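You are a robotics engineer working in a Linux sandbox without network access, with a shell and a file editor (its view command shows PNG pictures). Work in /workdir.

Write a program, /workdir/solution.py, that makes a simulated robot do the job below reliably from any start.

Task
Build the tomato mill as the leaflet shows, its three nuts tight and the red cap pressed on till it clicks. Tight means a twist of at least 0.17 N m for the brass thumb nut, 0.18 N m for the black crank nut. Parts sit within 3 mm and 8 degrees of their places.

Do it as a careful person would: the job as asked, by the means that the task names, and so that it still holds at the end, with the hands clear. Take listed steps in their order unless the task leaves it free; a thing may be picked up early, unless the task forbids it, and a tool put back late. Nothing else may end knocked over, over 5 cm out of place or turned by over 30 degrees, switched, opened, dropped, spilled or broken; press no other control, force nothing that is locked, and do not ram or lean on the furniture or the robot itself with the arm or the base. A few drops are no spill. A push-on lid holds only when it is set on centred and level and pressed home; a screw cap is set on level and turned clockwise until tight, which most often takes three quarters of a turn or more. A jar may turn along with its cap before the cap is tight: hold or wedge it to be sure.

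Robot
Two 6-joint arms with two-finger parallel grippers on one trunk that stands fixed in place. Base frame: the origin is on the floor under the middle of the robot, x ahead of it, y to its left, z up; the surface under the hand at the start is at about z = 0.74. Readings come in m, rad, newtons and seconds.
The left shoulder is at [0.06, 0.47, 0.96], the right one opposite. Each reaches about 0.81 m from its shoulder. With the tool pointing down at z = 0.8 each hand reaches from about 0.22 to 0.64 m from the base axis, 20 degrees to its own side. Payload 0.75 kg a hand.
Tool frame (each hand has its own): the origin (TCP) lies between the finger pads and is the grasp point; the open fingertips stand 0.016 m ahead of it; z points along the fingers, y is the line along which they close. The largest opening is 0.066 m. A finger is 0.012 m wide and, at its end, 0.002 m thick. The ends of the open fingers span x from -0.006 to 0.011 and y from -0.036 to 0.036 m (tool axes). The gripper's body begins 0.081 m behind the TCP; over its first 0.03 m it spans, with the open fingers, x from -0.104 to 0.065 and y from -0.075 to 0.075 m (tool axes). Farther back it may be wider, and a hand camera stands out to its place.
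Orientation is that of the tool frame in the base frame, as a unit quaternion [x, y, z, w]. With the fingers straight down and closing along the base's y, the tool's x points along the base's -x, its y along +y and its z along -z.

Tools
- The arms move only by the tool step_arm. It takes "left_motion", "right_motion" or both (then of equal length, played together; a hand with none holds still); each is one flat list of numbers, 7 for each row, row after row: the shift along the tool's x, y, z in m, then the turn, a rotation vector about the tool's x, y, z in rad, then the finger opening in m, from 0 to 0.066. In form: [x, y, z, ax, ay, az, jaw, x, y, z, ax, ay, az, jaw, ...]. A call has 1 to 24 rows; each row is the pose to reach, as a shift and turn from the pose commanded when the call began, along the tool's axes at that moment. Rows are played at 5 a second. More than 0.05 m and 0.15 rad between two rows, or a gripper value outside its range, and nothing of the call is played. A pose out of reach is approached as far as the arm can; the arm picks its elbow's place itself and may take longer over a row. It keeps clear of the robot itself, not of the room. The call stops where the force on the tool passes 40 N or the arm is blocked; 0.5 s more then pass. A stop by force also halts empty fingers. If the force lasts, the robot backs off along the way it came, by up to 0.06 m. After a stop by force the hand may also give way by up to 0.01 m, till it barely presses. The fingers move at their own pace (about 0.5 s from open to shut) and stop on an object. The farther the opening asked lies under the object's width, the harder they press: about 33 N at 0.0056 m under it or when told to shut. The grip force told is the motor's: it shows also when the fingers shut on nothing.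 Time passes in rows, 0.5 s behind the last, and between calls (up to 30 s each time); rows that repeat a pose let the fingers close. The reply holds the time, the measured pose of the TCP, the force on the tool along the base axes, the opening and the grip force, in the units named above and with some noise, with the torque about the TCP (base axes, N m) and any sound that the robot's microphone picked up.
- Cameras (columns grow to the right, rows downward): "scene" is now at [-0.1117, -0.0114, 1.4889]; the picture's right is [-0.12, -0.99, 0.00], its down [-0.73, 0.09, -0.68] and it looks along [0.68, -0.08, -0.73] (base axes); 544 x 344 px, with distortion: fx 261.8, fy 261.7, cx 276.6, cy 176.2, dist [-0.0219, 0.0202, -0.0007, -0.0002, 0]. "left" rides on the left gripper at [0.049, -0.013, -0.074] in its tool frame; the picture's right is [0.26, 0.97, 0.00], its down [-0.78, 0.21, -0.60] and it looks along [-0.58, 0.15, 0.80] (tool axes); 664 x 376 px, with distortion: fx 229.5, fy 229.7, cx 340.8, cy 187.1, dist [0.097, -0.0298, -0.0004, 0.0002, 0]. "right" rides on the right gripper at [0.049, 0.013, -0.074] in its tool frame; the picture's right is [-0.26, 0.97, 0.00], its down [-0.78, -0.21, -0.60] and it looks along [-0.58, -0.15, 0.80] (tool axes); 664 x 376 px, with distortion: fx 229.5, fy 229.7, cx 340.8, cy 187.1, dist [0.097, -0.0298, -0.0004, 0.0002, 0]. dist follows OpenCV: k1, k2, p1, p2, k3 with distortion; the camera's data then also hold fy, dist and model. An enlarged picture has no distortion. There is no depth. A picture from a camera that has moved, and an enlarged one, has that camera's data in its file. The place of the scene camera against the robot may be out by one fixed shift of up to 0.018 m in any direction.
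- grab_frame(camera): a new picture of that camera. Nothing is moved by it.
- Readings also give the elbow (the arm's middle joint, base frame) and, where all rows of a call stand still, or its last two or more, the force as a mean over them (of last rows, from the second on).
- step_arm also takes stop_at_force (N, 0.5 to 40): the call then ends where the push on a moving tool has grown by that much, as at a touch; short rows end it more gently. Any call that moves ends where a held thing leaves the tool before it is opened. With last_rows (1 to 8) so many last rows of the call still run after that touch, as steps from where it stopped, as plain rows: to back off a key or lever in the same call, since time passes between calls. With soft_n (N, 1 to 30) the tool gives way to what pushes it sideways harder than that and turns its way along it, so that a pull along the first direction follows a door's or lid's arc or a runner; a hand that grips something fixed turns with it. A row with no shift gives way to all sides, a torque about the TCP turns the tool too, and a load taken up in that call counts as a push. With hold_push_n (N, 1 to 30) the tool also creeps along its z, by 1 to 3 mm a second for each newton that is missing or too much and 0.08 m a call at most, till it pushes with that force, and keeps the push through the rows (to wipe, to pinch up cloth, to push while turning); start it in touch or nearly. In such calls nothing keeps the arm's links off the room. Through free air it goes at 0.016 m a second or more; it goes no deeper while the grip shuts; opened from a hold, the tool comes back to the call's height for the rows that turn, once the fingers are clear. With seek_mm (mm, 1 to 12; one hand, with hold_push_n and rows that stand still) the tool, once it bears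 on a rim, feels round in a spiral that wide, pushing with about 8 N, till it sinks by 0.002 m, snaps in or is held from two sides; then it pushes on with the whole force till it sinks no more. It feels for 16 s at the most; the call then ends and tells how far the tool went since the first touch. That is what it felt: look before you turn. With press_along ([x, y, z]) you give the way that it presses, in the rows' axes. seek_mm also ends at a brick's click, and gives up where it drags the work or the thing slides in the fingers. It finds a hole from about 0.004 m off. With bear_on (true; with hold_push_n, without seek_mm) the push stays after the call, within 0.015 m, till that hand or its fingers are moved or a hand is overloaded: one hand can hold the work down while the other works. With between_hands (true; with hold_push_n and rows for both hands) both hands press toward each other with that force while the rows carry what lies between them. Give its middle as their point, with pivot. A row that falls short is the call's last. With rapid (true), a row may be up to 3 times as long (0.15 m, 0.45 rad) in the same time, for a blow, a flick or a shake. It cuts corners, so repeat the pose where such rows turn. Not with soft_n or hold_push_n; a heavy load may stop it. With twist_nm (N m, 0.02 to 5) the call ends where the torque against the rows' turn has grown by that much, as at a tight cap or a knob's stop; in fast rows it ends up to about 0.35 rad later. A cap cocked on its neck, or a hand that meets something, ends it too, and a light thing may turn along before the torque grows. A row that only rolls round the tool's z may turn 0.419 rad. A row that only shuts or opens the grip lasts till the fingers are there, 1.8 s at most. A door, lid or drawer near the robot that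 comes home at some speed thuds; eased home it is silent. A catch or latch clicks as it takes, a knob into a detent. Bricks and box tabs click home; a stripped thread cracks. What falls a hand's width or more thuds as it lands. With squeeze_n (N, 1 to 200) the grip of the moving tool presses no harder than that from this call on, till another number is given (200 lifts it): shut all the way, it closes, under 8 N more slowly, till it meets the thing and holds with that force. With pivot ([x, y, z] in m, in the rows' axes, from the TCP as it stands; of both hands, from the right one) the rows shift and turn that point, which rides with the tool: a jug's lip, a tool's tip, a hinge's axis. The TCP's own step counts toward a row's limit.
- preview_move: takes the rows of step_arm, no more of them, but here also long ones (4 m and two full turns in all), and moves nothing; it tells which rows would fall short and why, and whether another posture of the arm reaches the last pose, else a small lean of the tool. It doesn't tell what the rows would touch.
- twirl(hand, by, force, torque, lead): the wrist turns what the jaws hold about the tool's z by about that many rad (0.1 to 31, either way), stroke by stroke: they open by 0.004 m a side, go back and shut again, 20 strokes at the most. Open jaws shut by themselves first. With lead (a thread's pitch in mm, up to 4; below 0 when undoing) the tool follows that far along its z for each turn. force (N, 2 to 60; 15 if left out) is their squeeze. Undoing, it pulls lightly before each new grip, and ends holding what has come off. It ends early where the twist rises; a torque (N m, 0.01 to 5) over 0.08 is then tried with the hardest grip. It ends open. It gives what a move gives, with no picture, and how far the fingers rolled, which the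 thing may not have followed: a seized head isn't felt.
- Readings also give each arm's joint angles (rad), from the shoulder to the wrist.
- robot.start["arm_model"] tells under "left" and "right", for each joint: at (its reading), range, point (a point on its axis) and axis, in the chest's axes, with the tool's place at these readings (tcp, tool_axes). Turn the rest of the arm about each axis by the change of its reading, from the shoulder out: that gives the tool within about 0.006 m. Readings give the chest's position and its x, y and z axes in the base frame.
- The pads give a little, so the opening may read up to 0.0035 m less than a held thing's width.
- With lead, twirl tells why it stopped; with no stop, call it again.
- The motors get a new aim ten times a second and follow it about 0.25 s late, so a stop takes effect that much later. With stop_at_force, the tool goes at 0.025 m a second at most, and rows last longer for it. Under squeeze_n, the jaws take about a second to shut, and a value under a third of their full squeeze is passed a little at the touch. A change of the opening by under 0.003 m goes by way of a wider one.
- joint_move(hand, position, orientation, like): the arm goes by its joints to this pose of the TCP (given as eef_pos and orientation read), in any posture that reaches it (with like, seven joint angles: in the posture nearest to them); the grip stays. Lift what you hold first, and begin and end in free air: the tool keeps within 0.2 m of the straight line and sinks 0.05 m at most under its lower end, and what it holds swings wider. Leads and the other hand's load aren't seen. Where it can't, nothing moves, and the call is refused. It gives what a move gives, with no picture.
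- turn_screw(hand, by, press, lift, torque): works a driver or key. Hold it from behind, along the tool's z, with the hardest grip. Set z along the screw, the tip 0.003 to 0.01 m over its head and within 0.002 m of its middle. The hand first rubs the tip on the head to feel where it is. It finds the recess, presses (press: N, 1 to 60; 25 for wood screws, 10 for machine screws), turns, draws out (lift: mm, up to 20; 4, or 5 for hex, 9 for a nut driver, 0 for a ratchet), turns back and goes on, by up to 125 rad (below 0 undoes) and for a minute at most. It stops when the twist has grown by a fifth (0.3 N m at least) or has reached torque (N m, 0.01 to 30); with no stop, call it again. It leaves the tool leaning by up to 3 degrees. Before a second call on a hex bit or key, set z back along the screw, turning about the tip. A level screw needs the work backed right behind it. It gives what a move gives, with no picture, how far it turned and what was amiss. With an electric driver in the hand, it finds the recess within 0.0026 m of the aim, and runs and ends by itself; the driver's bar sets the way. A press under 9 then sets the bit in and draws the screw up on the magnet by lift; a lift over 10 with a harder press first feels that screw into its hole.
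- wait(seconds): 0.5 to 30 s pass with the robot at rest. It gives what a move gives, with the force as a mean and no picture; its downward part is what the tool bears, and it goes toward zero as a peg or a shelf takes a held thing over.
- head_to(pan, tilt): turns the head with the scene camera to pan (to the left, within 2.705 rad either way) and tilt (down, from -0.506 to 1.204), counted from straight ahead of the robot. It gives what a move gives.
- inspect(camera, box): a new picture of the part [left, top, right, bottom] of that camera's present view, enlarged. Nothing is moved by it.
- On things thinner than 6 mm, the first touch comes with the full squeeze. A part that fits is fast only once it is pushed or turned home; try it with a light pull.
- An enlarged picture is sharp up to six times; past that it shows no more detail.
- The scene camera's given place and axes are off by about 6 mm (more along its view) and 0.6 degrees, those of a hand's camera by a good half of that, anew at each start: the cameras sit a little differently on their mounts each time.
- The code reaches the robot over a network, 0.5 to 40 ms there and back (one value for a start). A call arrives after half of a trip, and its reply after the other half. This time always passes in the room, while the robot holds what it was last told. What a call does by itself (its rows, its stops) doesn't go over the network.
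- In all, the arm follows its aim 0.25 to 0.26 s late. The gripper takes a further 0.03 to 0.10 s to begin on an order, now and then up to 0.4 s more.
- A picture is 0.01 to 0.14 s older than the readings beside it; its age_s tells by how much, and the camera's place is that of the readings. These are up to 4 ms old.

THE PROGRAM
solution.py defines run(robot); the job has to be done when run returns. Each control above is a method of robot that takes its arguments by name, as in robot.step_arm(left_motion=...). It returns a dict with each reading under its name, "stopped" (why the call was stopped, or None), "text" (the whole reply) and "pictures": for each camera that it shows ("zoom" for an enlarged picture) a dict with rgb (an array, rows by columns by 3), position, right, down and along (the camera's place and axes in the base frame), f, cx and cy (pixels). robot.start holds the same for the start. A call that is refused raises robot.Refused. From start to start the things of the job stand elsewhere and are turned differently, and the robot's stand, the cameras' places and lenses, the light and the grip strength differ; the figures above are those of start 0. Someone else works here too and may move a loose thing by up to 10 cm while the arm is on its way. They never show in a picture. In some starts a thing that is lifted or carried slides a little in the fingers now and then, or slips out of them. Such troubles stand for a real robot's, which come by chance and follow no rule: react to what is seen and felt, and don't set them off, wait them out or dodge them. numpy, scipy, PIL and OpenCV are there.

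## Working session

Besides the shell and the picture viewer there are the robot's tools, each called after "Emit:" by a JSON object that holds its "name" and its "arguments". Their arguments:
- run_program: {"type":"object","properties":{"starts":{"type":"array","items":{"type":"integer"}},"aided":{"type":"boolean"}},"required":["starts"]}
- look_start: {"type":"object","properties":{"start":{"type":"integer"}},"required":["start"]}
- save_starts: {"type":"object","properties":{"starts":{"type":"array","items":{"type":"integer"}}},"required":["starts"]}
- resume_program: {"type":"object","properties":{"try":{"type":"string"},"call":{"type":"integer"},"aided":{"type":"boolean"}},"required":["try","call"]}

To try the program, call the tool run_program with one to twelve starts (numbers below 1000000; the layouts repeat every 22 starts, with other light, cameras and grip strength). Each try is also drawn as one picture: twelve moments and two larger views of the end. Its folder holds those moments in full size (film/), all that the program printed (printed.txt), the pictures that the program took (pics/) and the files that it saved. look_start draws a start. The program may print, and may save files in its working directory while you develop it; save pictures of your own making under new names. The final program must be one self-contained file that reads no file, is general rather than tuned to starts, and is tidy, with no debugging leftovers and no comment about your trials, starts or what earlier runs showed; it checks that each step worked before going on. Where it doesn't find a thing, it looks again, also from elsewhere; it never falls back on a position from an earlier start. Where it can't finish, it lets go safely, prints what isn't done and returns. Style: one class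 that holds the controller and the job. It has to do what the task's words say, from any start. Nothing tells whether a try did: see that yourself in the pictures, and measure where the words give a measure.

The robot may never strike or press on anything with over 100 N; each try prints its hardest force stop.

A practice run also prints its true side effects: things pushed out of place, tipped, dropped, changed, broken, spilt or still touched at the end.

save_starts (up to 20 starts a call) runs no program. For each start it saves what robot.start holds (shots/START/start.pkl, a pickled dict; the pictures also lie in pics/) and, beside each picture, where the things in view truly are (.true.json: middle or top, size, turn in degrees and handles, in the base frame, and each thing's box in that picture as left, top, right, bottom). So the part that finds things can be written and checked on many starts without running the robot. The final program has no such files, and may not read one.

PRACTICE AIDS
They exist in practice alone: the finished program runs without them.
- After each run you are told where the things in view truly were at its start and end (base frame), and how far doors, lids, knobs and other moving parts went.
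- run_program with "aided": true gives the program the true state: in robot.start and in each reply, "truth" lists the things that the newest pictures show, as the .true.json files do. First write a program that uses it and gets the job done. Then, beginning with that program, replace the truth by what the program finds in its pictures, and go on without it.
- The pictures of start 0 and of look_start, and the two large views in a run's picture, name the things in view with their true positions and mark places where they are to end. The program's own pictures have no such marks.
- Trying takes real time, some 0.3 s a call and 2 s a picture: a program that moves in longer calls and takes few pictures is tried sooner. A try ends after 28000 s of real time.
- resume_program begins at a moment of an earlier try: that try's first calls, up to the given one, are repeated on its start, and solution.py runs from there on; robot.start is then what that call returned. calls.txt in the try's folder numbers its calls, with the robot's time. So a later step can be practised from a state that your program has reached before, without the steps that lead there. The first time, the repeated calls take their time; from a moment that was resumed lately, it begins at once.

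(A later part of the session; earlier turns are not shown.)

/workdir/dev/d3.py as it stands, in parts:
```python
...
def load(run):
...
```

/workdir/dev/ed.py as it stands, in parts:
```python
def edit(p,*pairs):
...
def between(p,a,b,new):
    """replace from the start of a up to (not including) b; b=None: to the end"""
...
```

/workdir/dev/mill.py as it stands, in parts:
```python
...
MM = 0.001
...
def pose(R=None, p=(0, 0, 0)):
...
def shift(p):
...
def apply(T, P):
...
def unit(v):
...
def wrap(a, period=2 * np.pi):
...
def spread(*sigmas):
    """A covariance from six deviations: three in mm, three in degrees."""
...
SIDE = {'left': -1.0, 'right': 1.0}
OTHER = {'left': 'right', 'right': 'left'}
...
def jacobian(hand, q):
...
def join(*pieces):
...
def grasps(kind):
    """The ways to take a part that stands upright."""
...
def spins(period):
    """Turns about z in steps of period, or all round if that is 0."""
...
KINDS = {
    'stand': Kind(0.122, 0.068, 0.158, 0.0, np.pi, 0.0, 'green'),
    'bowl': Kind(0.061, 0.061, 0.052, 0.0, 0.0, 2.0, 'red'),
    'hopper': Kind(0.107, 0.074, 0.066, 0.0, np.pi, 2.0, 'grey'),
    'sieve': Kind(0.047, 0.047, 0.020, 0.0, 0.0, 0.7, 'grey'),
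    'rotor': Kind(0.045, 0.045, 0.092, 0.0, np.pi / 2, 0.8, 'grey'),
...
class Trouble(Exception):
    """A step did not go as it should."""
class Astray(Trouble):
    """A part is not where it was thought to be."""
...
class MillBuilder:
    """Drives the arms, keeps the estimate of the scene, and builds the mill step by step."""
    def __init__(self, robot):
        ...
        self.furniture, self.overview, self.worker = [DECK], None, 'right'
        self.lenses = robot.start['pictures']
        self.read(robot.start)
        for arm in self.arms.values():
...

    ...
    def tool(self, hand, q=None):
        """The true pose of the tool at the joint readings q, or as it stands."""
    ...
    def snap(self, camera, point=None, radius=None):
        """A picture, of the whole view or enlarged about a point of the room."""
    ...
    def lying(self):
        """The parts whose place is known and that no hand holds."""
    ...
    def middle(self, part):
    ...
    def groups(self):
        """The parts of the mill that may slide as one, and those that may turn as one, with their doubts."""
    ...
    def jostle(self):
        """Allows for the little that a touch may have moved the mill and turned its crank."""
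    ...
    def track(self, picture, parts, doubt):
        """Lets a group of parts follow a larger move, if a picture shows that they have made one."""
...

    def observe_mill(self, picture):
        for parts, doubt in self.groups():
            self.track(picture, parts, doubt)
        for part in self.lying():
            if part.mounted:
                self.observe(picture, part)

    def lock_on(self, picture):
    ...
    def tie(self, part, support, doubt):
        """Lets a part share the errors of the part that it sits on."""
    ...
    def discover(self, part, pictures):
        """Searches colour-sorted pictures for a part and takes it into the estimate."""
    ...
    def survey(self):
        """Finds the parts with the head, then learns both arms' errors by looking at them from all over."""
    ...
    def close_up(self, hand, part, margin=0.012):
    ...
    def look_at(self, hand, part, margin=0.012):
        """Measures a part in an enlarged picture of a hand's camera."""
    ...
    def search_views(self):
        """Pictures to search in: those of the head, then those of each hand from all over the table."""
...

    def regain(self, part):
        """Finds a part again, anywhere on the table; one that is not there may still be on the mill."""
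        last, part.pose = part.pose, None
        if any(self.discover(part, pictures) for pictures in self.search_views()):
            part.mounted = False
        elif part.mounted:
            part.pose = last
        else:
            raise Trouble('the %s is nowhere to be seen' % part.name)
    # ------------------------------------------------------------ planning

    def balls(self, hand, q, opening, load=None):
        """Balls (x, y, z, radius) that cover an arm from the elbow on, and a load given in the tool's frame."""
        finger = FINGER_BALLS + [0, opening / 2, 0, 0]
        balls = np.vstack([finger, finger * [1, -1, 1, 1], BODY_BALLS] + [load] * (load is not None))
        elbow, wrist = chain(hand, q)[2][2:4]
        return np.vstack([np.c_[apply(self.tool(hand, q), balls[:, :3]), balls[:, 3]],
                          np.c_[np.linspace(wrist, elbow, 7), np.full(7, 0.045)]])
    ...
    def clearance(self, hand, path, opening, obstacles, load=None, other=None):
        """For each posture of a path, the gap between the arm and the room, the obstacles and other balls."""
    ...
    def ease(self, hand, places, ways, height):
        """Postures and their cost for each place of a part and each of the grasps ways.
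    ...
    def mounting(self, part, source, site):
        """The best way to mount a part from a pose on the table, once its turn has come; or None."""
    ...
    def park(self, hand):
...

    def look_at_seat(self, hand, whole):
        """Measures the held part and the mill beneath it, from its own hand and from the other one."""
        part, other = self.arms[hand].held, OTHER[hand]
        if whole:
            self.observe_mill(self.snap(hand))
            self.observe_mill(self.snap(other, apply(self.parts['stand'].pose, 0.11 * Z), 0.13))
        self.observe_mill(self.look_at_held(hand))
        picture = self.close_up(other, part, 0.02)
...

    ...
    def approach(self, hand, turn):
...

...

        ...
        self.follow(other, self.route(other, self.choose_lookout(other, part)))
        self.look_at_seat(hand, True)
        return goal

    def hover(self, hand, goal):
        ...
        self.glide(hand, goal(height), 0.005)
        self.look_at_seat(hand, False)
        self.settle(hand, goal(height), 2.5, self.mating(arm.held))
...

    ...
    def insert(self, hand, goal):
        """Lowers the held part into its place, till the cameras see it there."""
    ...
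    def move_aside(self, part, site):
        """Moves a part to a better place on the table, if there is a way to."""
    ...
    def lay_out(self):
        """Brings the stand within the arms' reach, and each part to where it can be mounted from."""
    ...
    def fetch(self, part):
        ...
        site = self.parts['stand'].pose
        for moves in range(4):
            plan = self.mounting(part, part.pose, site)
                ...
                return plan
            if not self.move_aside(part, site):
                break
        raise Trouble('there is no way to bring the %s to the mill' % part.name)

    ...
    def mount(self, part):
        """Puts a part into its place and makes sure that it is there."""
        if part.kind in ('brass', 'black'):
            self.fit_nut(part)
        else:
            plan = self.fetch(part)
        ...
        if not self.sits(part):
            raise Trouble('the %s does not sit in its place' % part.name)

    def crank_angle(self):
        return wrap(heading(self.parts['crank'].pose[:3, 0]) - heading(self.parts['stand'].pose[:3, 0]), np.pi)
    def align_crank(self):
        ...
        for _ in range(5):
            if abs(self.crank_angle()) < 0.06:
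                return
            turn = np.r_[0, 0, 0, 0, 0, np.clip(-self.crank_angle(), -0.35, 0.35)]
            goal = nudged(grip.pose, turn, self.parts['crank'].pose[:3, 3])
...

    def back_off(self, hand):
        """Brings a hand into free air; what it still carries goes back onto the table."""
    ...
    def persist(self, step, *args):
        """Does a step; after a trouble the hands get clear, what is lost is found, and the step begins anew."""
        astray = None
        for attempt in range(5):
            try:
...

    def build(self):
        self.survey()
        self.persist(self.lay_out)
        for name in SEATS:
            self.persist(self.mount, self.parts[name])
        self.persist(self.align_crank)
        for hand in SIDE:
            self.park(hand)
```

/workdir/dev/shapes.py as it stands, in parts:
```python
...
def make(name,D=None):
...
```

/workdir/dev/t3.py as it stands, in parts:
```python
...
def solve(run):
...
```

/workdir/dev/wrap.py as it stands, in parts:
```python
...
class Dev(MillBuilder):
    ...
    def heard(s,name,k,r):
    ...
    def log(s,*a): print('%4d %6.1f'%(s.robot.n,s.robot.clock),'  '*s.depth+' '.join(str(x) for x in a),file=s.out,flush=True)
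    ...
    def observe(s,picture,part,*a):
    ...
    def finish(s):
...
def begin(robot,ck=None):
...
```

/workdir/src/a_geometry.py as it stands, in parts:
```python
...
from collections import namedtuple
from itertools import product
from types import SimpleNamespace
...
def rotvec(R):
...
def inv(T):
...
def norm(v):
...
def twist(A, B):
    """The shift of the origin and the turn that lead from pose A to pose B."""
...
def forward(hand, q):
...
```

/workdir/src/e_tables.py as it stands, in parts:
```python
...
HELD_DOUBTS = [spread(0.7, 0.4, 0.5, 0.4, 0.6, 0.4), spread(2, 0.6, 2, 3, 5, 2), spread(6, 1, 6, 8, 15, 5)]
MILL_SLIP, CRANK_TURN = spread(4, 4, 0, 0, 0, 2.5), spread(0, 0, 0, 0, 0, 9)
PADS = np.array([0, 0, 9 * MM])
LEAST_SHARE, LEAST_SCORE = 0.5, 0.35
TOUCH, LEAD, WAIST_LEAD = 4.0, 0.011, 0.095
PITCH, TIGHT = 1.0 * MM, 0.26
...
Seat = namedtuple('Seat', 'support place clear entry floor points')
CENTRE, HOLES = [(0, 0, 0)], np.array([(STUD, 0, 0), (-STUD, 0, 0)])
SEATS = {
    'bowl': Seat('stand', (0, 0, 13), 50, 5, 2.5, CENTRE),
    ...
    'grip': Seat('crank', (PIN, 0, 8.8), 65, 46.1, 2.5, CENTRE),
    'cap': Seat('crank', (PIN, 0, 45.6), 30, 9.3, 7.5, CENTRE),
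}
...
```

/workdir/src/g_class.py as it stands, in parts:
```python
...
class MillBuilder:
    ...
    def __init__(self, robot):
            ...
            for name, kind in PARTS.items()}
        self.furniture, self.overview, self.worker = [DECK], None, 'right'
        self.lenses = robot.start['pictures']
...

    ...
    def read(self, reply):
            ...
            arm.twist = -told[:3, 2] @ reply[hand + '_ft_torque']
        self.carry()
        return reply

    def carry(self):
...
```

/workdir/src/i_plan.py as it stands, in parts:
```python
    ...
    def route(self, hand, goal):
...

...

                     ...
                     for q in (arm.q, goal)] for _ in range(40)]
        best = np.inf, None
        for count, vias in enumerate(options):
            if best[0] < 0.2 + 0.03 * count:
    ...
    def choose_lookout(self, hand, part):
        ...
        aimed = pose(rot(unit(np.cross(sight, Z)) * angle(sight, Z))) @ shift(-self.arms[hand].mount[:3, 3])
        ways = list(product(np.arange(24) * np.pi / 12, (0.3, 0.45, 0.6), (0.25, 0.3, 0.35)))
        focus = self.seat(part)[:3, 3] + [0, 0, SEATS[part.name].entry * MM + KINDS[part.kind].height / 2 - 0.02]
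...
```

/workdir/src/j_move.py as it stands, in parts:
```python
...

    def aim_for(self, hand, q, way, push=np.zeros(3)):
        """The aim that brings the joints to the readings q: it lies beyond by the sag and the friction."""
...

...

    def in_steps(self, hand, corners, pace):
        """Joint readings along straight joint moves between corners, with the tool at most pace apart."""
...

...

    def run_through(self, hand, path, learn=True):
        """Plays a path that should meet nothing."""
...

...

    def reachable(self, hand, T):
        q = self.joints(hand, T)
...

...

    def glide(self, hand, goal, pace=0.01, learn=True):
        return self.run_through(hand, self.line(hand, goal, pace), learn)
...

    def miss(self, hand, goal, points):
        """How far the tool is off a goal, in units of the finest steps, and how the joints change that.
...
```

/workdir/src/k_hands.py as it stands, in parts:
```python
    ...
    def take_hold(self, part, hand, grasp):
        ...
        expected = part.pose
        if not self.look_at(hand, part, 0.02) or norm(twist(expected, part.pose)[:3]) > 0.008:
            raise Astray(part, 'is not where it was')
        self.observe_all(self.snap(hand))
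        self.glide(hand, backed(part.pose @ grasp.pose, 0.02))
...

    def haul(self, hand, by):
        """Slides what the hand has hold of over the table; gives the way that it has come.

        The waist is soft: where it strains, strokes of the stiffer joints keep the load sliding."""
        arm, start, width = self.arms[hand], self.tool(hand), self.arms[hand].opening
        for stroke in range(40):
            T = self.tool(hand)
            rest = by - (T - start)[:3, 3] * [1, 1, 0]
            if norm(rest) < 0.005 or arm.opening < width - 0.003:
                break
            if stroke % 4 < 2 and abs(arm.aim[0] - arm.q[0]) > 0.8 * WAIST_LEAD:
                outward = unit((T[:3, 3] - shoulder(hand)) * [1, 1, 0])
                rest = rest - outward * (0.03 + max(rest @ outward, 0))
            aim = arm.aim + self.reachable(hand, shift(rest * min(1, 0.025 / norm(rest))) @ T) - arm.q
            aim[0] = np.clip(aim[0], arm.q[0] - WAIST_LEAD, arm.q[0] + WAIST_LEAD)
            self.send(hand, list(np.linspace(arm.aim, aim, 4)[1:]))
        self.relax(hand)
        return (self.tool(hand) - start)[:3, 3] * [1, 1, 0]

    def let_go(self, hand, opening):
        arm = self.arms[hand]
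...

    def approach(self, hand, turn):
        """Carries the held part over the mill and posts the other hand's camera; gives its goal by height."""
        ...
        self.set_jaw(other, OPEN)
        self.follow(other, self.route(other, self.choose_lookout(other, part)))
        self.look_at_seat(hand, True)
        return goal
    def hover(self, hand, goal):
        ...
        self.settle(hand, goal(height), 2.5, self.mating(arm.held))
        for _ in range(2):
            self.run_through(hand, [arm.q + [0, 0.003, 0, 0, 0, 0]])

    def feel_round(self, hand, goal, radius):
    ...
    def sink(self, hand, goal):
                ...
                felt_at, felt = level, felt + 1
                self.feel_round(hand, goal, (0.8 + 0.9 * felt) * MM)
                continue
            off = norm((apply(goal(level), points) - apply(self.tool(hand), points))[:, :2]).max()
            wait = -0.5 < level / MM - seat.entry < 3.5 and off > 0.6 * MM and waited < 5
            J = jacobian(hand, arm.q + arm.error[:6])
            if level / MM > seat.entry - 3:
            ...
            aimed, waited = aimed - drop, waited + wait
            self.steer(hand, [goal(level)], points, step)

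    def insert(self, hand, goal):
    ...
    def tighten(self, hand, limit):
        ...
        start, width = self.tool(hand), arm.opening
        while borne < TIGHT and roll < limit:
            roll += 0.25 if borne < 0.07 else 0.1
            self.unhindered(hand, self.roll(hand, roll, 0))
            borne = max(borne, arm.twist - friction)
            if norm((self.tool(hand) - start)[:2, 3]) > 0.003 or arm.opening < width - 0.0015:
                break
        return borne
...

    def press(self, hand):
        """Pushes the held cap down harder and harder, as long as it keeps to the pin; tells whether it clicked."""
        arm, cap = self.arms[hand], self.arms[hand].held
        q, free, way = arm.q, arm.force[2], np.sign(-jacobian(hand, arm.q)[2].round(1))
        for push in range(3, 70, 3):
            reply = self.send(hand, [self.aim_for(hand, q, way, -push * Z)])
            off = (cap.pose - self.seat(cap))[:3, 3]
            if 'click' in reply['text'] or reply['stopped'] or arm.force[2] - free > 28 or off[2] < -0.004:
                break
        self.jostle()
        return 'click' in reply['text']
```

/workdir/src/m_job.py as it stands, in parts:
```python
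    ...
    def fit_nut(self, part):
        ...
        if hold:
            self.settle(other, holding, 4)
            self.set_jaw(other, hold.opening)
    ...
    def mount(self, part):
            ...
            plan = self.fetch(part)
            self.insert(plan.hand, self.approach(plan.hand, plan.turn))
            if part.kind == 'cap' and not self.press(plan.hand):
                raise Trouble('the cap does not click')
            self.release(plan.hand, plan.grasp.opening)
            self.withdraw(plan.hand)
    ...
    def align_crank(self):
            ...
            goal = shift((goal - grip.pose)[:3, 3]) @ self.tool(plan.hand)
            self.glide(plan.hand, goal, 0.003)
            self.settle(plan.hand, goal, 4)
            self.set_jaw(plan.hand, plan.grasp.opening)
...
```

```bash
cd /workdir; cat dev/wrap.py dev/full.py dev/ed.py; cat lg; cat build.sh; cat solution.py | head -80
```

```text
"""Development wrapper: traces, overlays, checkpoints."""
import sys,pickle,time,functools,traceback,os,glob
sys.path.insert(0,'/workdir/dev')
from data import *
class Proxy:
    def __init__(s,robot,n=0): s.r=robot; s.n=n; s.start=robot.start; s.Refused=robot.Refused; s.clock=0; s.last=None; s.truth={}; s.heard=None
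    def __getattr__(s,name):
        f=getattr(s.r,name)
        def call(**k):
            s.n+=1; r=f(**k); s.last=r; s.clock=r.get('clock',s.clock)
            if r.get('truth'): s.truth=r['truth']
            if s.heard: s.heard(name,k,r)
            return r
        return call
def fmt(x):
    if isinstance(x,SimpleNamespace): return getattr(x,'name',getattr(x,'camera','ns'))
    if isinstance(x,np.ndarray): return str((x[:3,3]*1000).round(1)) if x.shape==(4,4) else str(x.round(3)) if x.size<8 else 'arr'
    if isinstance(x,Grasp): return 'G(tilt %.2f)'%x.tilt
    if isinstance(x,Transfer): return 'T(%.1f %s %s)'%(x.cost,x.hand,fmt(x.grasp))
    if isinstance(x,float): return '%.4f'%x
    if callable(x) or isinstance(x,(list,tuple)): return '.'
    return str(x)
def mmdeg(x): return np.r_[x[:3]*1000,np.degrees(x[3:])].round(1)
TRACED='survey lay_out move_aside drag_stand fetch mount pick put_down approach insert regain screw start_nut press back_off align_crank'.split()
SAVED='survey lay_out fetch mount'.split()
class Dev(MillBuilder):
    overlays=True; verbose=True
    def setup(s):
        s.trace=[]; s.out=open('log.txt','a'); s.depth=0; s.quiet=False; s.robot.heard=s.heard; os.makedirs('ov',exist_ok=True)
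    def heard(s,name,k,r):
        if name=='inspect': return
        extra=[l for l in r['text'].split('\n') if l and not l.startswith(('left','right','chest','head','clock','truth','stops so'))]
        if r.get('stopped') or extra: s.log('!',' / '.join(extra)[:300],[a for a in r if not a.startswith(('left','right','chest','head','clock','truth','stop','text','pictures'))])
        s.trace.append((s.robot.n,{a:b for a,b in k.items() if 'motion' not in a},{h:s.arms[h].aim for h in SIDE},{a:b for a,b in r.items() if a not in('text','pictures','truth')}))
    def log(s,*a): print('%4d %6.1f'%(s.robot.n,s.robot.clock),'  '*s.depth+' '.join(str(x) for x in a),file=s.out,flush=True)
    def save(s,label,**extra):
        d={k:v for k,v in vars(s).items() if k not in('robot','out','lenses','pending','trace')}
        d['lenses']={c:{k:v for k,v in L.items()} for c,L in s.lenses.items()}
        pickle.dump((d,extra),open('ck_%04d_%s.pkl'%(s.robot.n,label.replace(' ','_')),'wb'))
    def flush(s):
        p=getattr(s,'pending',None); s.pending=None
        if p and s.overlays and not s.quiet and p.tried:
            s.placed(p); im=cv2.resize(p.rgb[:,:,::-1],None,fx=1.5,fy=1.5,interpolation=cv2.INTER_CUBIC)
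            for part,ok in p.tried:
                if part.pose is not None: draw(p,[(part.shape,part.pose)],s.screens_for(p,part),scale=1.5,im=im,pixels=6,colour=((0,255,255) if part.hand else (255,255,0)) if ok else (0,0,255))
            cv2.imwrite('ov/%04d_%s.jpg'%(p.n,p.camera),im,[cv2.IMWRITE_JPEG_QUALITY,88])
            s.log('see',p.camera[0],'; '.join(p.notes))
    def snap(s,*a):
        s.flush(); p=super().snap(*a); p.tried=[]; p.notes=[]; p.n=s.robot.n; s.pending=p; return p
    def read(s,reply):
        s.flush(); return super().read(reply)
    def absorb(s,H,prior,found):
        s.found=found; super().absorb(H,prior,found)
    def observe(s,picture,part,*a):
        s.found=None; old=mill.match; got=[]
        def spy(*a,**k): got.append(old(*a,**k)); return got[-1]
        mill.match=spy
        try: r=super().observe(picture,part,*a)
        finally: mill.match=old
        if got and not s.quiet:
            f=s.found or max(got,key=lambda g:g.share); picture.tried.append((part,r)); mv=mmdeg(f.move)
            picture.notes.append('%s%s%s %.2f/%d %s'%('' if r else 'NO ',part.kind,'*%d'%[g is f for g in got].index(True) if len(got)>1 else '',f.share,f.count,' '.join('%g'%v for v in mv) if np.abs(mv).max()>0.75 else ''))
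        return r
    def settle(s,hand,goal,slack,points=(PADS,)):
        n=s.robot.n; r=super().settle(hand,goal,slack,points); T=s.tool(hand)
        s.log('settle',s.robot.n-n,mmdeg(np.r_[np.mean(apply(T,points)-apply(goal,points),axis=0),twist(goal,T)[3:]])); return r
    def survey(s):
        s.quiet=True; super().survey(); s.quiet=False
    def offs(s,p):
        T=p.pose; G=s.seat(p); return 'off %s tilt %.1f yaw %.1f'%(((T-G)[:3,3]*1000).round(1),np.degrees(angle(T[:3,2],Z)),np.degrees(wrap(heading(T[:3,0])-heading(G[:3,0]),np.pi/2)))
    def sits(s,p):
        r=super().sits(p); s.flush(); s.log('SITS' if r else 'NOT SITS',p.name,s.offs(p)); return r
    def roll(s,hand,to,jaw,*a,**k):
        q=s.arms[hand].q[5]; r=super().roll(hand,to,jaw,*a,**k); A=s.arms[hand]
        if getattr(s,'tight',None) is not None: s.tight.append('%.2f|%.1f|%.1f'%(A.twist,A.opening*1000,norm((s.tool(hand)-s.tight0)[:2,3])*1000))
        elif jaw==0: s.log('roll %.2f'%(SIDE[hand]*(A.q[5]-q)),k,'twist %.2f'%A.twist,s.state(hand),[s.offs(p) for p in s.parts.values() if p.kind in('brass','black') and p.mounted and norm((p.pose-s.tool(hand))[:3,3])<0.04])
        return r
    def tighten(s,hand,limit):
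        s.tight=[]; s.tight0=s.tool(hand)
        try: r=super().tighten(hand,limit)
        finally: s.log('TIGHTEN',' '.join(s.tight)); s.tight=None
        s.log('borne %.2f'%r); return r
    def haul(s,hand,by):
        s.hauling=[s.tool(hand)]; r=super().haul(hand,by); s.log('HAUL',hand,(by*1000).round(),' '.join(s.hauling[1:])); s.hauling=None; return r
    def move_group(s,parts,move,doubt):
        if np.any(move): s.log('GROUP',parts[0].name,mmdeg(move))
        super().move_group(parts,move,doubt)
    def send(s,hand,aims,**k):
        r=super().send(hand,aims,**k)
        A=s.arms[hand]
        if getattr(s,'pressing',0): s.log(s.state(hand))
        if getattr(s,'hauling',0): s.hauling.append('%.0f,%.0f|%.0f|%.0f'%(*((s.tool(hand)-s.hauling[0])[:2,3]*1000),(A.aim-A.q)[0]*1000,norm(A.force)))
        return r
    def press(s,hand):
        s.pressing=1; r=super().press(hand); s.pressing=0; return r
    def state(s,hand):
        a=s.arms[hand]; t=''
        if a.held and a.held.name in SEATS and s.parts[SEATS[a.held.name].support].mounted: t=s.offs(a.held)
        return t+' F %s w %.1f'%(a.force.round(1),a.opening*1000)
    def steer(s,hand,goals,points,step=np.zeros(6)):
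        r=super().steer(hand,goals,points,step); p=s.arms[hand].held
        if p: T=p.pose; G=s.seat(p); s.trail=getattr(s,'trail',[])+['%s%.1f,%.1f,%.1f|%.0f'%('W' if len(goals)>1 else 'v' if step.any() else '',*((T-G)[:3,3]*1000),s.arms[hand].force[2])]
        return r
    def sink(s,hand,*a,**k):
        s.trail=['sink '+s.state(hand)+' ::']
        try: super().sink(hand,*a,**k)
        finally: s.log(' '.join(s.trail),'::',s.state(hand))
    def look_at_seat(s,hand,whole):
        super().look_at_seat(hand,whole); s.flush(); s.log('seen',s.state(hand))
    def finish(s):
        s.flush(); pickle.dump(s.trace,open('trace.pkl','wb')); s.log('END cpu %.0f'%time.process_time())
def traced(name):
    f=getattr(Dev,name,None)
    if f is None: return
    def g(s,*a,**k):
        s.flush(); s.log(name,*[fmt(x) for x in a if name not in('sink','feel_round') or isinstance(x,float)]); s.depth+=1; t=time.process_time()
        try: r=f(s,*a,**k)
        except Trouble as e:
            if not getattr(e,'told',0): s.log('TROUBLE',type(e).__name__,e); e.told=1
            raise
        finally: s.flush(); s.depth-=1
        if r is not None and not isinstance(r,np.ndarray): s.log('->',fmt(r))
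        if name in SAVED: s._pic=None; s.save(name+''.join('_'+x.name for x in a if isinstance(x,SimpleNamespace)),result=r if isinstance(r,Transfer) else None,args=[x for x in a if isinstance(x,(str,np.ndarray))])
        return r
    setattr(Dev,name,g)
for n in TRACED: traced(n)
def begin(robot,ck=None):
    if ck:
        f=glob.glob('/workdir/runs/'+ck+'*')[-1]; d,extra=pickle.load(open(f,'rb')); m=Dev.__new__(Dev); vars(m).update(d); m.robot=Proxy(robot,int(f.split('ck_')[1][:4])); m.extra=extra
        for p in m.parts.values(): p.shape=SHAPES[p.kind]; vars(p).setdefault('hand',None)
    else: m=Dev(Proxy(robot))
    m.setup(); return m
import sys; sys.path.insert(0,'/workdir/dev')
from wrap import *
def run(robot):
    m=begin(robot)
    try: m.build()
    except Exception as e: m.log(traceback.format_exc()); print(repr(e))
    m.finish()
def edit(p,*pairs):
    p='/workdir/src/'+p if '/' not in p else p
    s=open(p).read()
    for a,b in zip(pairs[::2],pairs[1::2]):
        assert s.count(a)==1,(p,s.count(a),a)
        s=s.replace(a,b)
    open(p,'w').write(s)
def between(p,a,b,new):
    """replace from the start of a up to (not including) b; b=None: to the end"""
    p='/workdir/src/'+p if '/' not in p else p
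    s=open(p).read(); i=s.index(a); j=len(s) if b is None else s.index(b,i+1)
    open(p,'w').write(s[:i]+new+s[j:])
#!/bin/bash
# lg RUN [from] [to]
cat /workdir/runs/$1/log.txt | sed -E 's/(left|right) joints allow a turn about the tool.s z of: \[[^]]*\]( \/ )?//g; s/stops so far: [0-9]+( \/ )?//; s/ \["(left|right) joints allow.*//; s/ \[.stops so far.\]//' | grep -v '! *$' | awk -v a=${2:-0} -v b=${3:-99999} '$1>=a && $1<=b {$2=""; print}' | cut -c1-${W:-900}
#!/bin/bash
cd /workdir; cat src/[a-y]_*.py > dev/mill.py; python -c "import sys; sys.path.insert(0,'dev'); import mill"
import sys; sys.path.insert(0,'/workdir/dev')
from wrap import *
def run(robot):
    m=Dev(Proxy(robot)); m.setup(); h='right'; a=m.arms[h]; rng=np.random.default_rng(0); e5=np.eye(6)[5]; e1=np.eye(6)[1]
    m.follow('left',[m.arms['left'].q,PARKED])
    for q in (np.array([0.6,0.2,1.7,0,1.24,0.3]),np.array([1.0,0.0,1.9,-0.34,0.7,-0.97])):
        m.follow(h,[a.q,q]); T=forward(h,m.aim_for(h,a.q,np.zeros(6))); a.aim=base=inverse(h,T)
        m.read(robot.joint_move(hand=h,position=T[:3,3].tolist(),orientation=Rotation.from_matrix(T[:3,:3]).as_quat().tolist()))
        for name,ks in (('plain',[0]),('roll1',[.026*e5,0]),('roll3',[.026*e5,-.026*e5,.026*e5,0]),('roll1big',[.06*e5,0]),('q1',[.007*e1,-.007*e1,.007*e1,0]),('rest3',[0,0,0,0])):
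            L=[];W=[];B=[]
            for i in range(32):
                aim=base+np.r_[0,0,0,rng.uniform(-.009,.009,3)]; q0=a.q; W.append(aim-a.q)
                m.send(h,[aim+k for k in ks]); L.append(aim-a.q); B.append(a.q-q0)
            L,W,B=np.array(L)*1000,np.array(W)*1000,np.array(B)*1000
            out=[]
            for j in (3,4,5):
                A=np.c_[np.ones(len(L)),np.clip((W[:,j]-np.median(W[:,j]))/3,-1,1)]; c=np.linalg.lstsq(A,L[:,j],rcond=None)[0]
                out.append('j%d const %.1f fr %.1f rms %.1f'%(j,*c,np.std(L[:,j]-A@c)))
            m.log('%-9s'%name,' | '.join(out),'big moved',B[:,:3].std(0).round(1),B[:,:3].sum(0).round(1))
    m.finish()
```

```bash
cd /workdir; cp -r src /tmp/src_bak4; ls runs | tail -12; grep -h "snap\|pop" runs/02[456]*/log.txt | head -5 | cut -c1-400; cat dev/u9.py; cat dev/pp.sh; ls runs/024_start1 | head -40
```

```text
022_start18
022_start3
022_start6
023_start1
023_start12
023_start6
024_start12
024_start16
024_start18
024_start5
025_start0
026_start0
 290  381.3     ! heard: snap ['heard']
 307  394.4   ! heard: pop ['heard']
 288  378.2     ! heard: snap ['heard']
 312  406.6     ! heard: pop / stopped in row 8 (right hand): the force on the tool passed its limit at 43 N (the readings are from after the stop); the commanded pose is now the measured one ['heard']
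import sys; sys.path.insert(0,'/workdir/dev')
from wrap import *
d,extra=pickle.load(open('/workdir/runs/023_start1/ck_0249_lay_out.pkl','rb'))
m=MillBuilder.__new__(MillBuilder); vars(m).update(d)
np.set_printoptions(suppress=True,linewidth=200,precision=3)
for p in m.parts.values(): print(p.name,p.pose[:3,3])
g=m.parts['grip']; ways=grasps('grip')
for hand in SIDE:
    print(hand,np.degrees(m.arms[hand].error[:6]),m.arms[hand].error[12:18]*1000)
    places=g.pose@spins(0); paths,costs=m.ease(hand,places,ways,LIFT)
    for i,w in enumerate(ways):
        k=costs[:,i].argmin()
        if np.isfinite(costs[k,i]) or w.tilt>0.85: print(w.tilt,w.width,costs[k,i].round(1),[ (m.clearance(hand,paths[k,i][j:j+1],w.opening,m.obstacles(g))*1000).round(1) for j in range(3)] if np.isfinite(costs[k,i]) else np.nanmax(paths[:,i,:,2].min(1)) )
export OMP_NUM_THREADS=1 OPENBLAS_NUM_THREADS=1
(python p1.py 0 1 2 3 4 5 6 7 8 9 > /tmp/a.txt 2>&1 & python p1.py 10 11 12 13 14 15 16 17 18 19 >/tmp/b.txt 2>&1; wait); cat /tmp/a.txt /tmp/b.txtls: cannot access 'runs/024_start1': No such file or directory
```

```bash
cd /workdir; python - <<'E'
import pickle
t=pickle.load(open('runs/024_start16/trace.pkl','rb'))
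for n,k,a,r in t:
    if 'heard' in r: print(n,repr(r['heard']))
E
python - <<'E'
import sys; sys.path.insert(0,'/workdir/dev')
from wrap import *
d,extra=pickle.load(open('/workdir/runs/023_start1/ck_0249_lay_out.pkl','rb'))
m=MillBuilder.__new__(MillBuilder); vars(m).update(d)
np.set_printoptions(suppress=True,linewidth=200,precision=3)
for p in m.parts.values(): print(p.name,p.pose[:3,3])
g=m.parts['grip']; ways=grasps('grip'); hand='left'
places=g.pose@spins(0); paths,costs=m.ease(hand,places,ways,LIFT)
for i,w in enumerate(ways):
    k=costs[:,i].argmin()
    if np.isfinite(costs[k,i]):
        print(w.tilt,costs[k,i].round(1),{p.name:(m.clearance(hand,paths[k,i],w.opening,[(p.kind,p.pose)]).min()*1000).round(1) for p in m.parts.values() if m.clearance(hand,paths[k,i],w.opening,[(p.kind,p.pose)]).min()<0.015})
print(m.mounting(g,g.pose,m.parts['stand'].pose))
E
```

```text
288 'snap'
312 'pop'
stand [ 0.368 -0.043  0.74 ]
bowl [0.403 0.129 0.74 ]
hopper [ 0.36  -0.405  0.74 ]
sieve [0.481 0.297 0.74 ]
rotor [0.553 0.118 0.74 ]
bridge [ 0.5   -0.598  0.74 ]
first brass nut [0.578 0.248 0.74 ]
second brass nut [ 0.353 -0.225  0.74 ]
crank [ 0.56  -0.372  0.74 ]
black nut [ 0.643 -0.512  0.74 ]
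grip [0.65  0.019 0.74 ]
cap [ 0.632 -0.463  0.74 ]
0.9 5.5 {'rotor': np.float64(-12.6)}
1.0 6.4 {'rotor': np.float64(-15.4)}
1.1 5.6 {'rotor': np.float64(-27.2)}
None
```

```bash
cd /workdir; python - <<'E'
import sys; sys.path.insert(0,'dev')
from ed import *
between('j_move.py','    def aim_for','    def in_steps','''    def drive_terms(self, hand, q, way, push=np.zeros(3)):
        loads = self.loads(hand, q, push)
        return np.c_[loads, np.ones(6), way * (1 + 0.36 * np.abs(loads))]

    def aim_for(self, hand, q, way, push=np.zeros(3)):
        """The aim that brings the joints to the readings q: it lies beyond by the sag and the friction."""
        return q + (self.drive_terms(hand, q, way, push) * self.arms[hand].drive).sum(axis=1)

    def send(self, hand, aims, **options):
        """Plays one row for each aim of the joints."""
        arm = self.arms[hand]
        for i in range(0, len(aims), 24):
            back = inv(forward(hand, arm.aim))
            steps = [back @ forward(hand, aim) for aim in aims[i:i + 24]]
            rows = [float(value) for T in steps for value in (*T[:3, 3], *rotvec(T[:3, :3]), arm.jaw)]
            reply = self.read(self.robot.step_arm(**{hand + '_motion': rows}, **options))
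            arm.aim = arm.q if reply['stopped'] else aims[i:i + 24][-1]
            if reply['stopped']:
                break
        return reply

    def lead(self, hand, aims, free=False):
        """Goes through aims in rows that are short enough. In free air a flick of the roll frees the wrist at the end."""
        rows = [self.arms[hand].aim]
        for aim in aims + [aims[-1] - FLICK, aims[-1] + FLICK, aims[-1]] * free:
            step = twist(forward(hand, rows[-1]), forward(hand, aim))
            rows += list(np.linspace(rows[-1], aim, int(max(norm(step[:3]) / 0.046, norm(step[3:]) / 0.14)) + 2)[1:])
        return self.send(hand, rows[1:])

    def play(self, hand, path, free=True):
        """Leads a hand through a list of joint readings."""
        arm = self.arms[hand]
        first, lift, steps = arm.q, arm.force[2], np.diff([arm.q] + path, axis=0)
        ways = np.sign(steps) * (np.abs(steps) > 2e-4)
        reply = self.lead(hand, [self.aim_for(hand, q, way) for q, way in zip(path, ways)], free)
        if free and not reply['stopped'] and arm.force[2] - min(lift, 0) < BEARING:
            self.learn_drive(hand, ways[-1], np.abs(arm.q - first) < 4e-4)
        return reply

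    def learn_drive(self, hand, way, stuck):
        """Refines the sag and friction of the wrist and of each moved joint from how far they lie short of their aim."""
        arm = self.arms[hand]
        terms, lag = self.drive_terms(hand, arm.q, way), arm.aim - arm.q + way * stuck * ~WRIST * 1.5e-3
        for j in np.flatnonzero(WRIST | (way != 0)):
            doubt = arm.drive_doubt[j] + DRIVE_DRIFT
            gain = doubt @ terms[j] / (terms[j] @ doubt @ terms[j] + DRIVE_NOISE ** 2)
            arm.drive[j] += gain * np.clip(lag[j] - terms[j] @ arm.drive[j], -0.008, 0.008)
            arm.drive_doubt[j] = doubt - np.outer(gain, terms[j] @ doubt)
        arm.drive[:, 2] = np.clip(arm.drive[:, 2], 0, 0.012)

    def renew_aim(self, hand):
        """Sets the robot's command to the aim again; a touch or a limit may have shifted it unnoticed."""
        aim = self.arms[hand].aim
        T = forward(hand, aim)
        with suppress(self.robot.Refused):
            self.read(self.robot.joint_move(hand=hand, position=T[:3, 3].tolist(), like=np.insert(aim, 2, 0).tolist(),
                                            orientation=Rotation.from_matrix(T[:3, :3]).as_quat().tolist()))

''')
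between('j_move.py','    def run_through','    def reachable','''    def run_through(self, hand, path, free=True):
        """Plays a path that should meet nothing."""
        return self.unhindered(hand, self.play(hand, path, free))

    def follow(self, hand, corners):
        self.run_through(hand, self.in_steps(hand, corners, 0.025 if self.arms[hand].held else 0.04), False)
        self.renew_aim(hand)

''')
between('j_move.py','    def glide','    def miss','''    def glide(self, hand, goal, pace=0.01, free=True):
        return self.run_through(hand, self.line(hand, goal, pace), free)

    def loosen(self, hand):
        """Rocks every joint a little, which teaches the controller their friction."""
        for sign in (1, 1, -1, -1, 1, -1):
            self.play(hand, [self.arms[hand].q + sign * 0.012 * np.array([1, 1, -1, 1, 1, 1])])

''')
between('j_move.py','    def settle','    def roll','''    def settle(self, hand, goal, slack, points=(PADS,), free=True):
        """Brings the tool to a nearby pose, within slack times the finest steps it can make."""
        for tries in range(7):
            if np.abs(self.miss(hand, goal, points)[0]).max() < slack:
                return
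            if tries == 3 and free:
                self.renew_aim(hand)
            self.run_through(hand, [self.correction(hand, goal, points)], free)

    def steer(self, hand, goals, points, step=np.zeros(6), free=False):
        """The aims of the large joints go on by a step, and the wrist leads the tool through nearby goals."""
        arm, aims = self.arms[hand], []
        last = arm.q
        for goal in goals:
            miss, J = self.miss(hand, goal, points)
            q = arm.q + step + np.r_[0, 0, 0, np.linalg.solve(J[:, 3:].T @ J[:, 3:] + 400 * np.eye(3), J[:, 3:].T @ miss)]
            aims.append(np.where(WRIST, self.aim_for(hand, q, np.clip((q - last) / 0.002, -1, 1)), arm.aim + step))
            last = q
        self.unhindered(hand, self.lead(hand, aims, free))
        if free:
            self.learn_drive(hand, np.zeros(6), False)

    def relax(self, hand):
        """Takes the push out of an arm."""
        self.play(hand, [self.arms[hand].q], False)
        self.renew_aim(hand)

''')
edit('a_geometry.py','from itertools','from contextlib import suppress\nfrom itertools')
between('e_tables.py','DRIVE = ','FINE = ','''DRIVE = np.array([[-13, 0, 4.5], [-2.7, 0, 3.3], [-3, 0, 3.4], [-14.5, 0, 0.6], [-11, 0, 0.6], [-20, -6, 0]]) * 1e-3
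DRIVE_DOUBT = np.array([[0, 1, 1.5], [0.6, 2, 0.7], [0.6, 2, 0.7], [2, 1.5, 0], [2, 1.5, 0], [0, 2, 0]]) * 1e-3
DRIVE_DRIFT, DRIVE_NOISE = np.diag([0, 0.9e-3, 0.05e-3]) ** 2, 2e-3
WRIST, FLICK = np.arange(6) > 2, 0.026 * np.eye(6)[5]
''')
edit('e_tables.py','TOUCH, LEAD, WAIST_LEAD = 4.0,','TOUCH, BEARING, LEAD, WAIST_LEAD = 4.0, 8.0,', "'cap': Seat('crank', (PIN, 0, 45.6), 30, 9.3, 7.5, CENTRE)","'cap': Seat('crank', (PIN, 0, 45.6), 30, 9.3, 3, CENTRE)")
edit('g_class.py',"self.furniture, self.overview, self.worker = [DECK], None, 'right'","self.furniture, self.overview, self.worker, self.sound = [DECK], None, 'right', ''",
 "        self.carry()\n        return reply\n","        self.sound = reply.get('heard') or self.sound\n        self.carry()\n        return reply\n")
E
grep -n "learn" src/*.py; sed -n 1,200p dev/k4.py
```

```text
src/h_look.py:156:        """Finds the parts with the head, then learns both arms' errors by looking at them from all over."""
src/j_move.py:39:            self.learn_drive(hand, ways[-1], np.abs(arm.q - first) < 4e-4)
src/j_move.py:42:    def learn_drive(self, hand, way, stuck):
src/j_move.py:152:            self.learn_drive(hand, np.zeros(6), False)
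src/k_hands.py:82:        self.glide(hand, self.over(hand, target, -0.0025), 0.002, learn=False)
import sys,pickle
sys.path.insert(0,'/workdir/dev')
from data import *
run,hand,a,b=sys.argv[1],sys.argv[2],int(sys.argv[3]),int(sys.argv[4])
tr=pickle.load(open('/workdir/runs/%s/trace.pkl'%run,'rb'))
np.set_printoptions(suppress=True,linewidth=200)
last=None
for i,(n,k,aims,r) in enumerate(tr):
    if a<=n<=b and i+1<len(tr):
        q=np.delete(np.array(r[hand+'_joint angles']),2); aim=tr[i+1][2][hand]
        if last is None: print('q',q); last=q; la=aim
        print(n,'dq',((q-last)*1000).round().astype(int),'daim',((aim-la)*1000).round().astype(int),'lag',((aim-q)*1000).round().astype(int),(np.array(r[hand+'_eef_pos'])*1000).round(1),r[hand+'_contact_force'],r[hand+'_opening']); last=q; la=aim
```

```bash
cd /workdir; python - <<'E'
import sys; sys.path.insert(0,'dev')
from ed import *
edit('k_hands.py','learn=False)','free=False)',
'''        if not self.look_at(hand, part, 0.02) or norm(twist(expected, part.pose)[:3]) > 0.008:
            raise Astray(part, 'is not where it was')
''','''        if not self.observe(self.close_up(hand, part, 0.025), part, [0] + [TABLE_SLIP] * (not part.mounted)):
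            raise Astray(part, 'is not where it was')
        if norm(twist(expected, part.pose)[:3]) > 0.008:
            raise Trouble('the %s lies a little elsewhere' % part.name)
''',
'''        for _ in range(2):
            self.run_through(hand, [arm.q + [0, 0.003, 0, 0, 0, 0]])
''','''        level = (arm.held.pose - self.seat(arm.held))[2, 3]
        for _ in range(2):
            self.steer(hand, [goal(level)], self.mating(arm.held), 0.004 * np.eye(6)[1], True)
''',
'(0.8 + 0.9 * felt) * MM','(1.1 + felt) * MM',
'            self.steer(hand, [goal(level)], points, step)\n','            self.steer(hand, [goal(level)], points, step, level / MM > seat.entry - 0.5 and level - aimed < 0.005)\n',
'''                self.relax(hand)
                if self.height(part) > (SEATS[part.name].entry - 3) * MM:
                    break
''','''                self.relax(hand)
                if self.height(part) > (SEATS[part.name].entry - 3) * MM or self.offset(hand, goal) > 0.003:
                    break
''',
'''            off = norm((apply(goal(level), points) - apply(self.tool(hand), points))[:, :2]).max()
            wait = -0.5 < level / MM - seat.entry < 3.5 and off > 0.6 * MM and waited < 5
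''','''            wait = -0.5 < level / MM - seat.entry < 3.5 and self.offset(hand, goal) > 0.6 * MM and waited < 5
''',
'''    def approach(self''','''    def offset(self, hand, goal):
        """How far the worst of the held part's mating points lies to the side of its way in."""
        points = self.mating(self.arms[hand].held)
        return norm((apply(goal(0), points) - apply(self.tool(hand), points))[:, :2]).max()

    def approach(self''',
'''        self.follow(other, self.route(other, self.choose_lookout(other, part)))
''','''        self.follow(other, self.route(other, self.choose_lookout(other, part)))
''',
'''        while borne < TIGHT and roll < limit:
            roll += 0.25 if borne < 0.07 else 0.1
''','''        for roll in np.arange(roll + 0.12, limit + 0.12, 0.12)[:16]:
''',
'''            if norm((self.tool(hand) - start)[:2, 3]) > 0.003 or arm.opening < width - 0.0015:
''','''            if borne > TIGHT or norm((self.tool(hand) - start)[:2, 3]) > 0.003 or arm.opening < width - 0.0015:
''')
between('k_hands.py','    def haul','    def let_go','''    def haul(self, hand, by):
        """Slides what the hand has hold of over the table, bearing some of its weight; gives the way it has come."""
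        arm, start, width = self.arms[hand], self.tool(hand), self.arms[hand].opening
        come, pull = np.zeros(3), 4.0
        for _ in range(30):
            way = unit(by - come)
            q = self.joints(hand, shift(come + 0.008 * way) @ start)
            if q is None or (by - come) @ unit(by) < 0.005 or pull > 24 or arm.opening < width - 0.003:
                break
            aim = self.aim_for(hand, q, np.sign(q - arm.q), pull * way + 7 * Z)
            aim[0] = np.clip(aim[0], arm.q[0] - WAIST_LEAD, arm.q[0] + WAIST_LEAD)
            self.lead(hand, list(np.linspace(arm.aim, aim, 3)[1:]))
            last, come = come, (self.tool(hand) - start)[:3, 3] * [1, 1, 0]
            pull += np.interp((come - last) @ way, (0.003, 0.008, 0.02), (2, 0, -2))
        self.relax(hand)
        return (self.tool(hand) - start)[:3, 3] * [1, 1, 0]

''')
between('k_hands.py','    def press',None,'''    def press(self, hand):
        """Pushes the held cap down harder and harder till it snaps on."""
        arm = self.arms[hand]
        q, free, way = arm.q, arm.force[2], np.sign(-jacobian(hand, arm.q)[2].round(1))
        for push in range(6, 45, 3):
            if self.sound == 'snap' or arm.force[2] - free > 25:
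                break
            self.unhindered(hand, self.send(hand, [self.aim_for(hand, q, way, -push * Z)]))
        self.jostle()
        if self.sound != 'snap':
            raise Trouble('the cap does not click')

''')
edit('m_job.py','''            self.insert(plan.hand, self.approach(plan.hand, plan.turn))
            if part.kind == 'cap' and not self.press(plan.hand):
                raise Trouble('the cap does not click')
''','''            goal, self.sound = self.approach(plan.hand, plan.turn), ''
            self.insert(plan.hand, goal)
            if part.kind == 'cap':
                self.press(plan.hand)
''','self.settle(other, holding, 4)','self.settle(other, holding, 4, free=False)','self.glide(plan.hand, goal, 0.003)\n            self.settle(plan.hand, goal, 4)','self.glide(plan.hand, goal, 0.003, False)\n            self.settle(plan.hand, goal, 4, free=False)')
edit('e_tables.py','MILL_SLIP, CRANK_TURN = spread(4, 4, 0, 0, 0, 2.5), spread(0, 0, 0, 0, 0, 9)','TABLE_SLIP, MILL_SLIP, CRANK_TURN = spread(12, 12, 0, 0, 0, 8), spread(4, 4, 0, 0, 0, 2.5), spread(0, 0, 0, 0, 0, 9)')
edit('i_plan.py','(0.25, 0.3, 0.35)))','(0.25, 0.3, 0.35, 0.42)))','''        best = np.inf, None
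        for i in np.argsort(costs.min(axis=1)):''','''        best = np.inf, self.arms[hand].q
        for i in np.argsort(costs.min(axis=1)):''')
edit('/workdir/dev/wrap.py','''    def settle(s,hand,goal,slack,points=(PADS,)):
        n=s.robot.n; r=super().settle(hand,goal,slack,points)''','''    def settle(s,hand,goal,slack,points=(PADS,),free=True):
        n=s.robot.n; r=super().settle(hand,goal,slack,points,free)''','''    def steer(s,hand,goals,points,step=np.zeros(6)):
        r=super().steer(hand,goals,points,step)''','''    def steer(s,hand,goals,points,step=np.zeros(6),free=False):
        r=super().steer(hand,goals,points,step,free)''',
"s.hauling.append('%.0f,%.0f|%.0f|%.0f'%(*((s.tool(hand)-s.hauling[0])[:2,3]*1000),(A.aim-A.q)[0]*1000,norm(A.force)))","s.hauling.append('%.0f,%.0f,%.0f|%.0f|%.0f,%.0f'%(*((s.tool(hand)-s.hauling[0])[:3,3]*1000),(A.aim-A.q)[0]*1000,norm(A.force[:2]),A.force[2]))",
"s.pressing=1; r=super().press(hand); s.pressing=0; return r","s.pressing=1\n        try: return super().press(hand)\n        finally: s.pressing=0",
"    def heard(s,name,k,r):\n","    def renew_aim(s,hand):\n        n=s.robot.n; q=s.arms[hand].q; last=s.robot.last; super().renew_aim(hand); d=(s.arms[hand].q-q)*1000\n        if s.robot.last is last: s.log('SYNC refused')\n        elif np.abs(d).max()>12: s.log('sync',d.round())\n    def heard(s,name,k,r):\n")
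E
grep -n "sound\|heard" dev/wrap.py | head; ./build.sh
```

```text
6:    def __init__(s,robot,n=0): s.r=robot; s.n=n; s.start=robot.start; s.Refused=robot.Refused; s.clock=0; s.last=None; s.truth={}; s.heard=None
12:            if s.heard: s.heard(name,k,r)
29:        s.trace=[]; s.out=open('log.txt','a'); s.depth=0; s.quiet=False; s.robot.heard=s.heard; os.makedirs('ov',exist_ok=True)
34:    def heard(s,name,k,r):
```

```bash
cd /workdir; python - <<'E'
import sys; sys.path.insert(0,'dev')
from ed import *
edit('k_hands.py','level / MM > seat.entry - 0.5 and level - aimed < 0.005)','level / MM > seat.entry + 0.5)',
'''        self.look_at_seat(hand, True)
        return goal
''','''        views = self.snap(hand), self.snap(other, apply(stand.pose, 0.11 * Z), 0.13)
        if not any([self.observe_mill(picture) for picture in views]):
            raise Astray(stand, 'is not where it was')
        self.look_at_seat(hand)
        return goal
''','''        part, other = self.arms[hand].held, OTHER[hand]

        def goal''','''        part, other, stand = self.arms[hand].held, OTHER[hand], self.parts['stand']

        def goal''',
'''    def look_at_seat(self, hand, whole):''','''    def look_at_seat(self, hand):''',
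'''        if whole:
            self.observe_mill(self.snap(hand))
            self.observe_mill(self.snap(other, apply(self.parts['stand'].pose, 0.11 * Z), 0.13))
''','')
s=open('src/k_hands.py').read().replace('self.look_at_seat(hand, False)','self.look_at_seat(hand)'); open('src/k_hands.py','w').write(s)
edit('/workdir/dev/wrap.py','''    def look_at_seat(s,hand,whole):
        super().look_at_seat(hand,whole)''','''    def look_at_seat(s,hand):
        super().look_at_seat(hand)''')
edit('h_look.py','''    def observe_mill(self, picture):
        for parts, doubt in self.groups():
            self.track(picture, parts, doubt)
        for part in self.lying():
            if part.mounted:
                self.observe(picture, part)
''','''    def observe_mill(self, picture):
        """Measures the parts of the mill; tells whether any of them showed."""
        for parts, doubt in self.groups():
            self.track(picture, parts, doubt)
        return any([self.observe(picture, part) for part in self.lying() if part.mounted])
''')
between('h_look.py','    def regain',None,'''    def regain(self, part):
        """Finds a part again, anywhere on the table; one that is not there may still be on the mill."""
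        last, part.pose = part.pose, None
        if any(self.discover(part, pictures) for pictures in self.search_views()):
            part.mounted = False
        elif part.mounted:
            part.pose = last
        else:
            raise Trouble('the %s is nowhere to be seen' % part.name)
        if part.kind == 'stand' and last is not None:
            part.pose = max(part.pose @ spins(np.pi), key=lambda T: T[:3, 0] @ last[:3, 0])
            for other in self.lying():
                if other.mounted and other is not part:
                    other.pose = part.pose @ inv(last) @ other.pose
                    self.tie(other, part, spread(0.7, 0.7, 1, 0.5, 0.5, 1))

''')
edit('j_move.py','first, lift, steps = arm.q, arm.force[2], np.diff','first, steps = arm.q, np.diff','arm.force[2] - min(lift, 0) < BEARING','arm.force[2] < BEARING',
'''            if tries == 3 and free:
                self.renew_aim(hand)
''','''            if free and self.arms[hand].force[2] > BEARING:
                goal = shift(MM * Z) @ goal
            if free and tries == 3:
                self.renew_aim(hand)
''','''            reply = self.read(self.robot.step_arm(**{hand + '_motion': rows}, **options))
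''','''            try:
                reply = self.read(self.robot.step_arm(**{hand + '_motion': rows}, **options))
            except self.robot.Refused as refusal:
                raise Trouble('the %s arm refused to move: %s' % (hand, refusal))
''')
edit('m_job.py','''            if not self.move_aside(part, site):
                break
''','''            beside = [other for other in self.lying() if not other.mounted and
                      norm(self.middle(other) - self.middle(part)) < KINDS[other.kind].radius + 0.17]
            beside.sort(key=lambda other: norm(self.middle(other) - self.middle(part)))
            if not any(self.move_aside(other, site) for other in beside):
                break
''',"        for moves in range(4):","        for moves in range(5):",
'''        """Puts a part into its place and makes sure that it is there."""
''','''        """Puts a part into its place and makes sure that it is there."""
        if not self.parts['stand'].mounted:
            self.lay_out()
''','''            raise Trouble('the %s does not sit in its place' % part.name)
''','''            raise Trouble('the %s does not sit in its place' % part.name)
        self.undone.remove(part.name)
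''','''            if abs(self.crank_angle()) < 0.06:
                return
''','''            if abs(self.crank_angle()) < 0.06:
                return self.undone.remove('last turn of the crank')
''','for attempt in range(5):','for attempt in range(7):')
between('m_job.py','    def build',None,'''    def build(self):
        self.survey()
        self.persist(self.lay_out)
        for name in SEATS:
            self.persist(self.mount, self.parts[name])
        self.persist(self.align_crank)

    def leave(self):
        """Gets both hands empty and clear of the work."""
        for hand in sorted(SIDE, key=lambda hand: bool(self.arms[hand].held)):
            with suppress(Trouble):
                self.back_off(hand)
                self.park(hand)


def run(robot):
    builder = MillBuilder(robot)
    try:
        builder.build()
    except Trouble as trouble:
        print('Giving up:', trouble)
    builder.leave()
    print('Not done: ' + ', '.join(builder.undone) if builder.undone else 'The mill is built.')
''')
edit('g_class.py',"        self.lenses = robot.start['pictures']\n","        self.lenses, self.undone = robot.start['pictures'], [*SEATS, 'last turn of the crank']\n")
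E
cat > dev/full.py <<'E'
import sys; sys.path.insert(0,'/workdir/dev')
from wrap import *
def run(robot):
    m=begin(robot)
    try: m.build()
    except Exception as e: m.log(traceback.format_exc()); print(repr(e))
    try: m.leave()
    except Exception as e: m.log(traceback.format_exc()); print(repr(e))
    print('undone',m.undone)
    m.finish()
E
./build.sh; cp dev/full.py solution.py; cat dev/data.py | head -20; python -m pyflakes dev/mill.py 2>&1 | head
```

```text
import sys,pickle,json,glob; sys.path.insert(0,'/workdir/dev'); sys.path.insert(0,'/workdir')
from mill import *
import mill
from mont import mont
np.set_printoptions(linewidth=220,suppress=True,precision=2)
NAMES={'tomato mill stand':'stand','sauce bowl':'bowl','mill hopper':'hopper','sieve disc':'sieve','mill rotor':'rotor','mill bridge':'bridge','mill crank':'crank','wooden grip':'grip','brass thumb nut':'brass','black crank nut':'black','red grip cap':'cap'}
def truth_parts(things):
    out=[]
    for t in things:
        if t['name'] in NAMES:
            n=NAMES[t['name']]; T=pose(rot_z(np.radians(t['yaw'])),[*t['centre'][:2],0.74])
            if n=='crank': T=T@shift([-0.0275,0,0])
            out.append((n,T))
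    return out
def survey(s):
    D=pickle.load(open(f'/workdir/runs/011_start{s}/survey.pkl','rb')); P=[]
    for d in D['pics']:
        p=make_picture(d['rgb'],d['f'],d['centre'],d['eye']); vars(p).update(d); p.screens=[]; P.append(p)
    return P,truth_parts(D['truth']),D
STARTS=[1,2,4,6,7,8,9,11,12,13,14,15]
python3.13: No module named pyflakes
```

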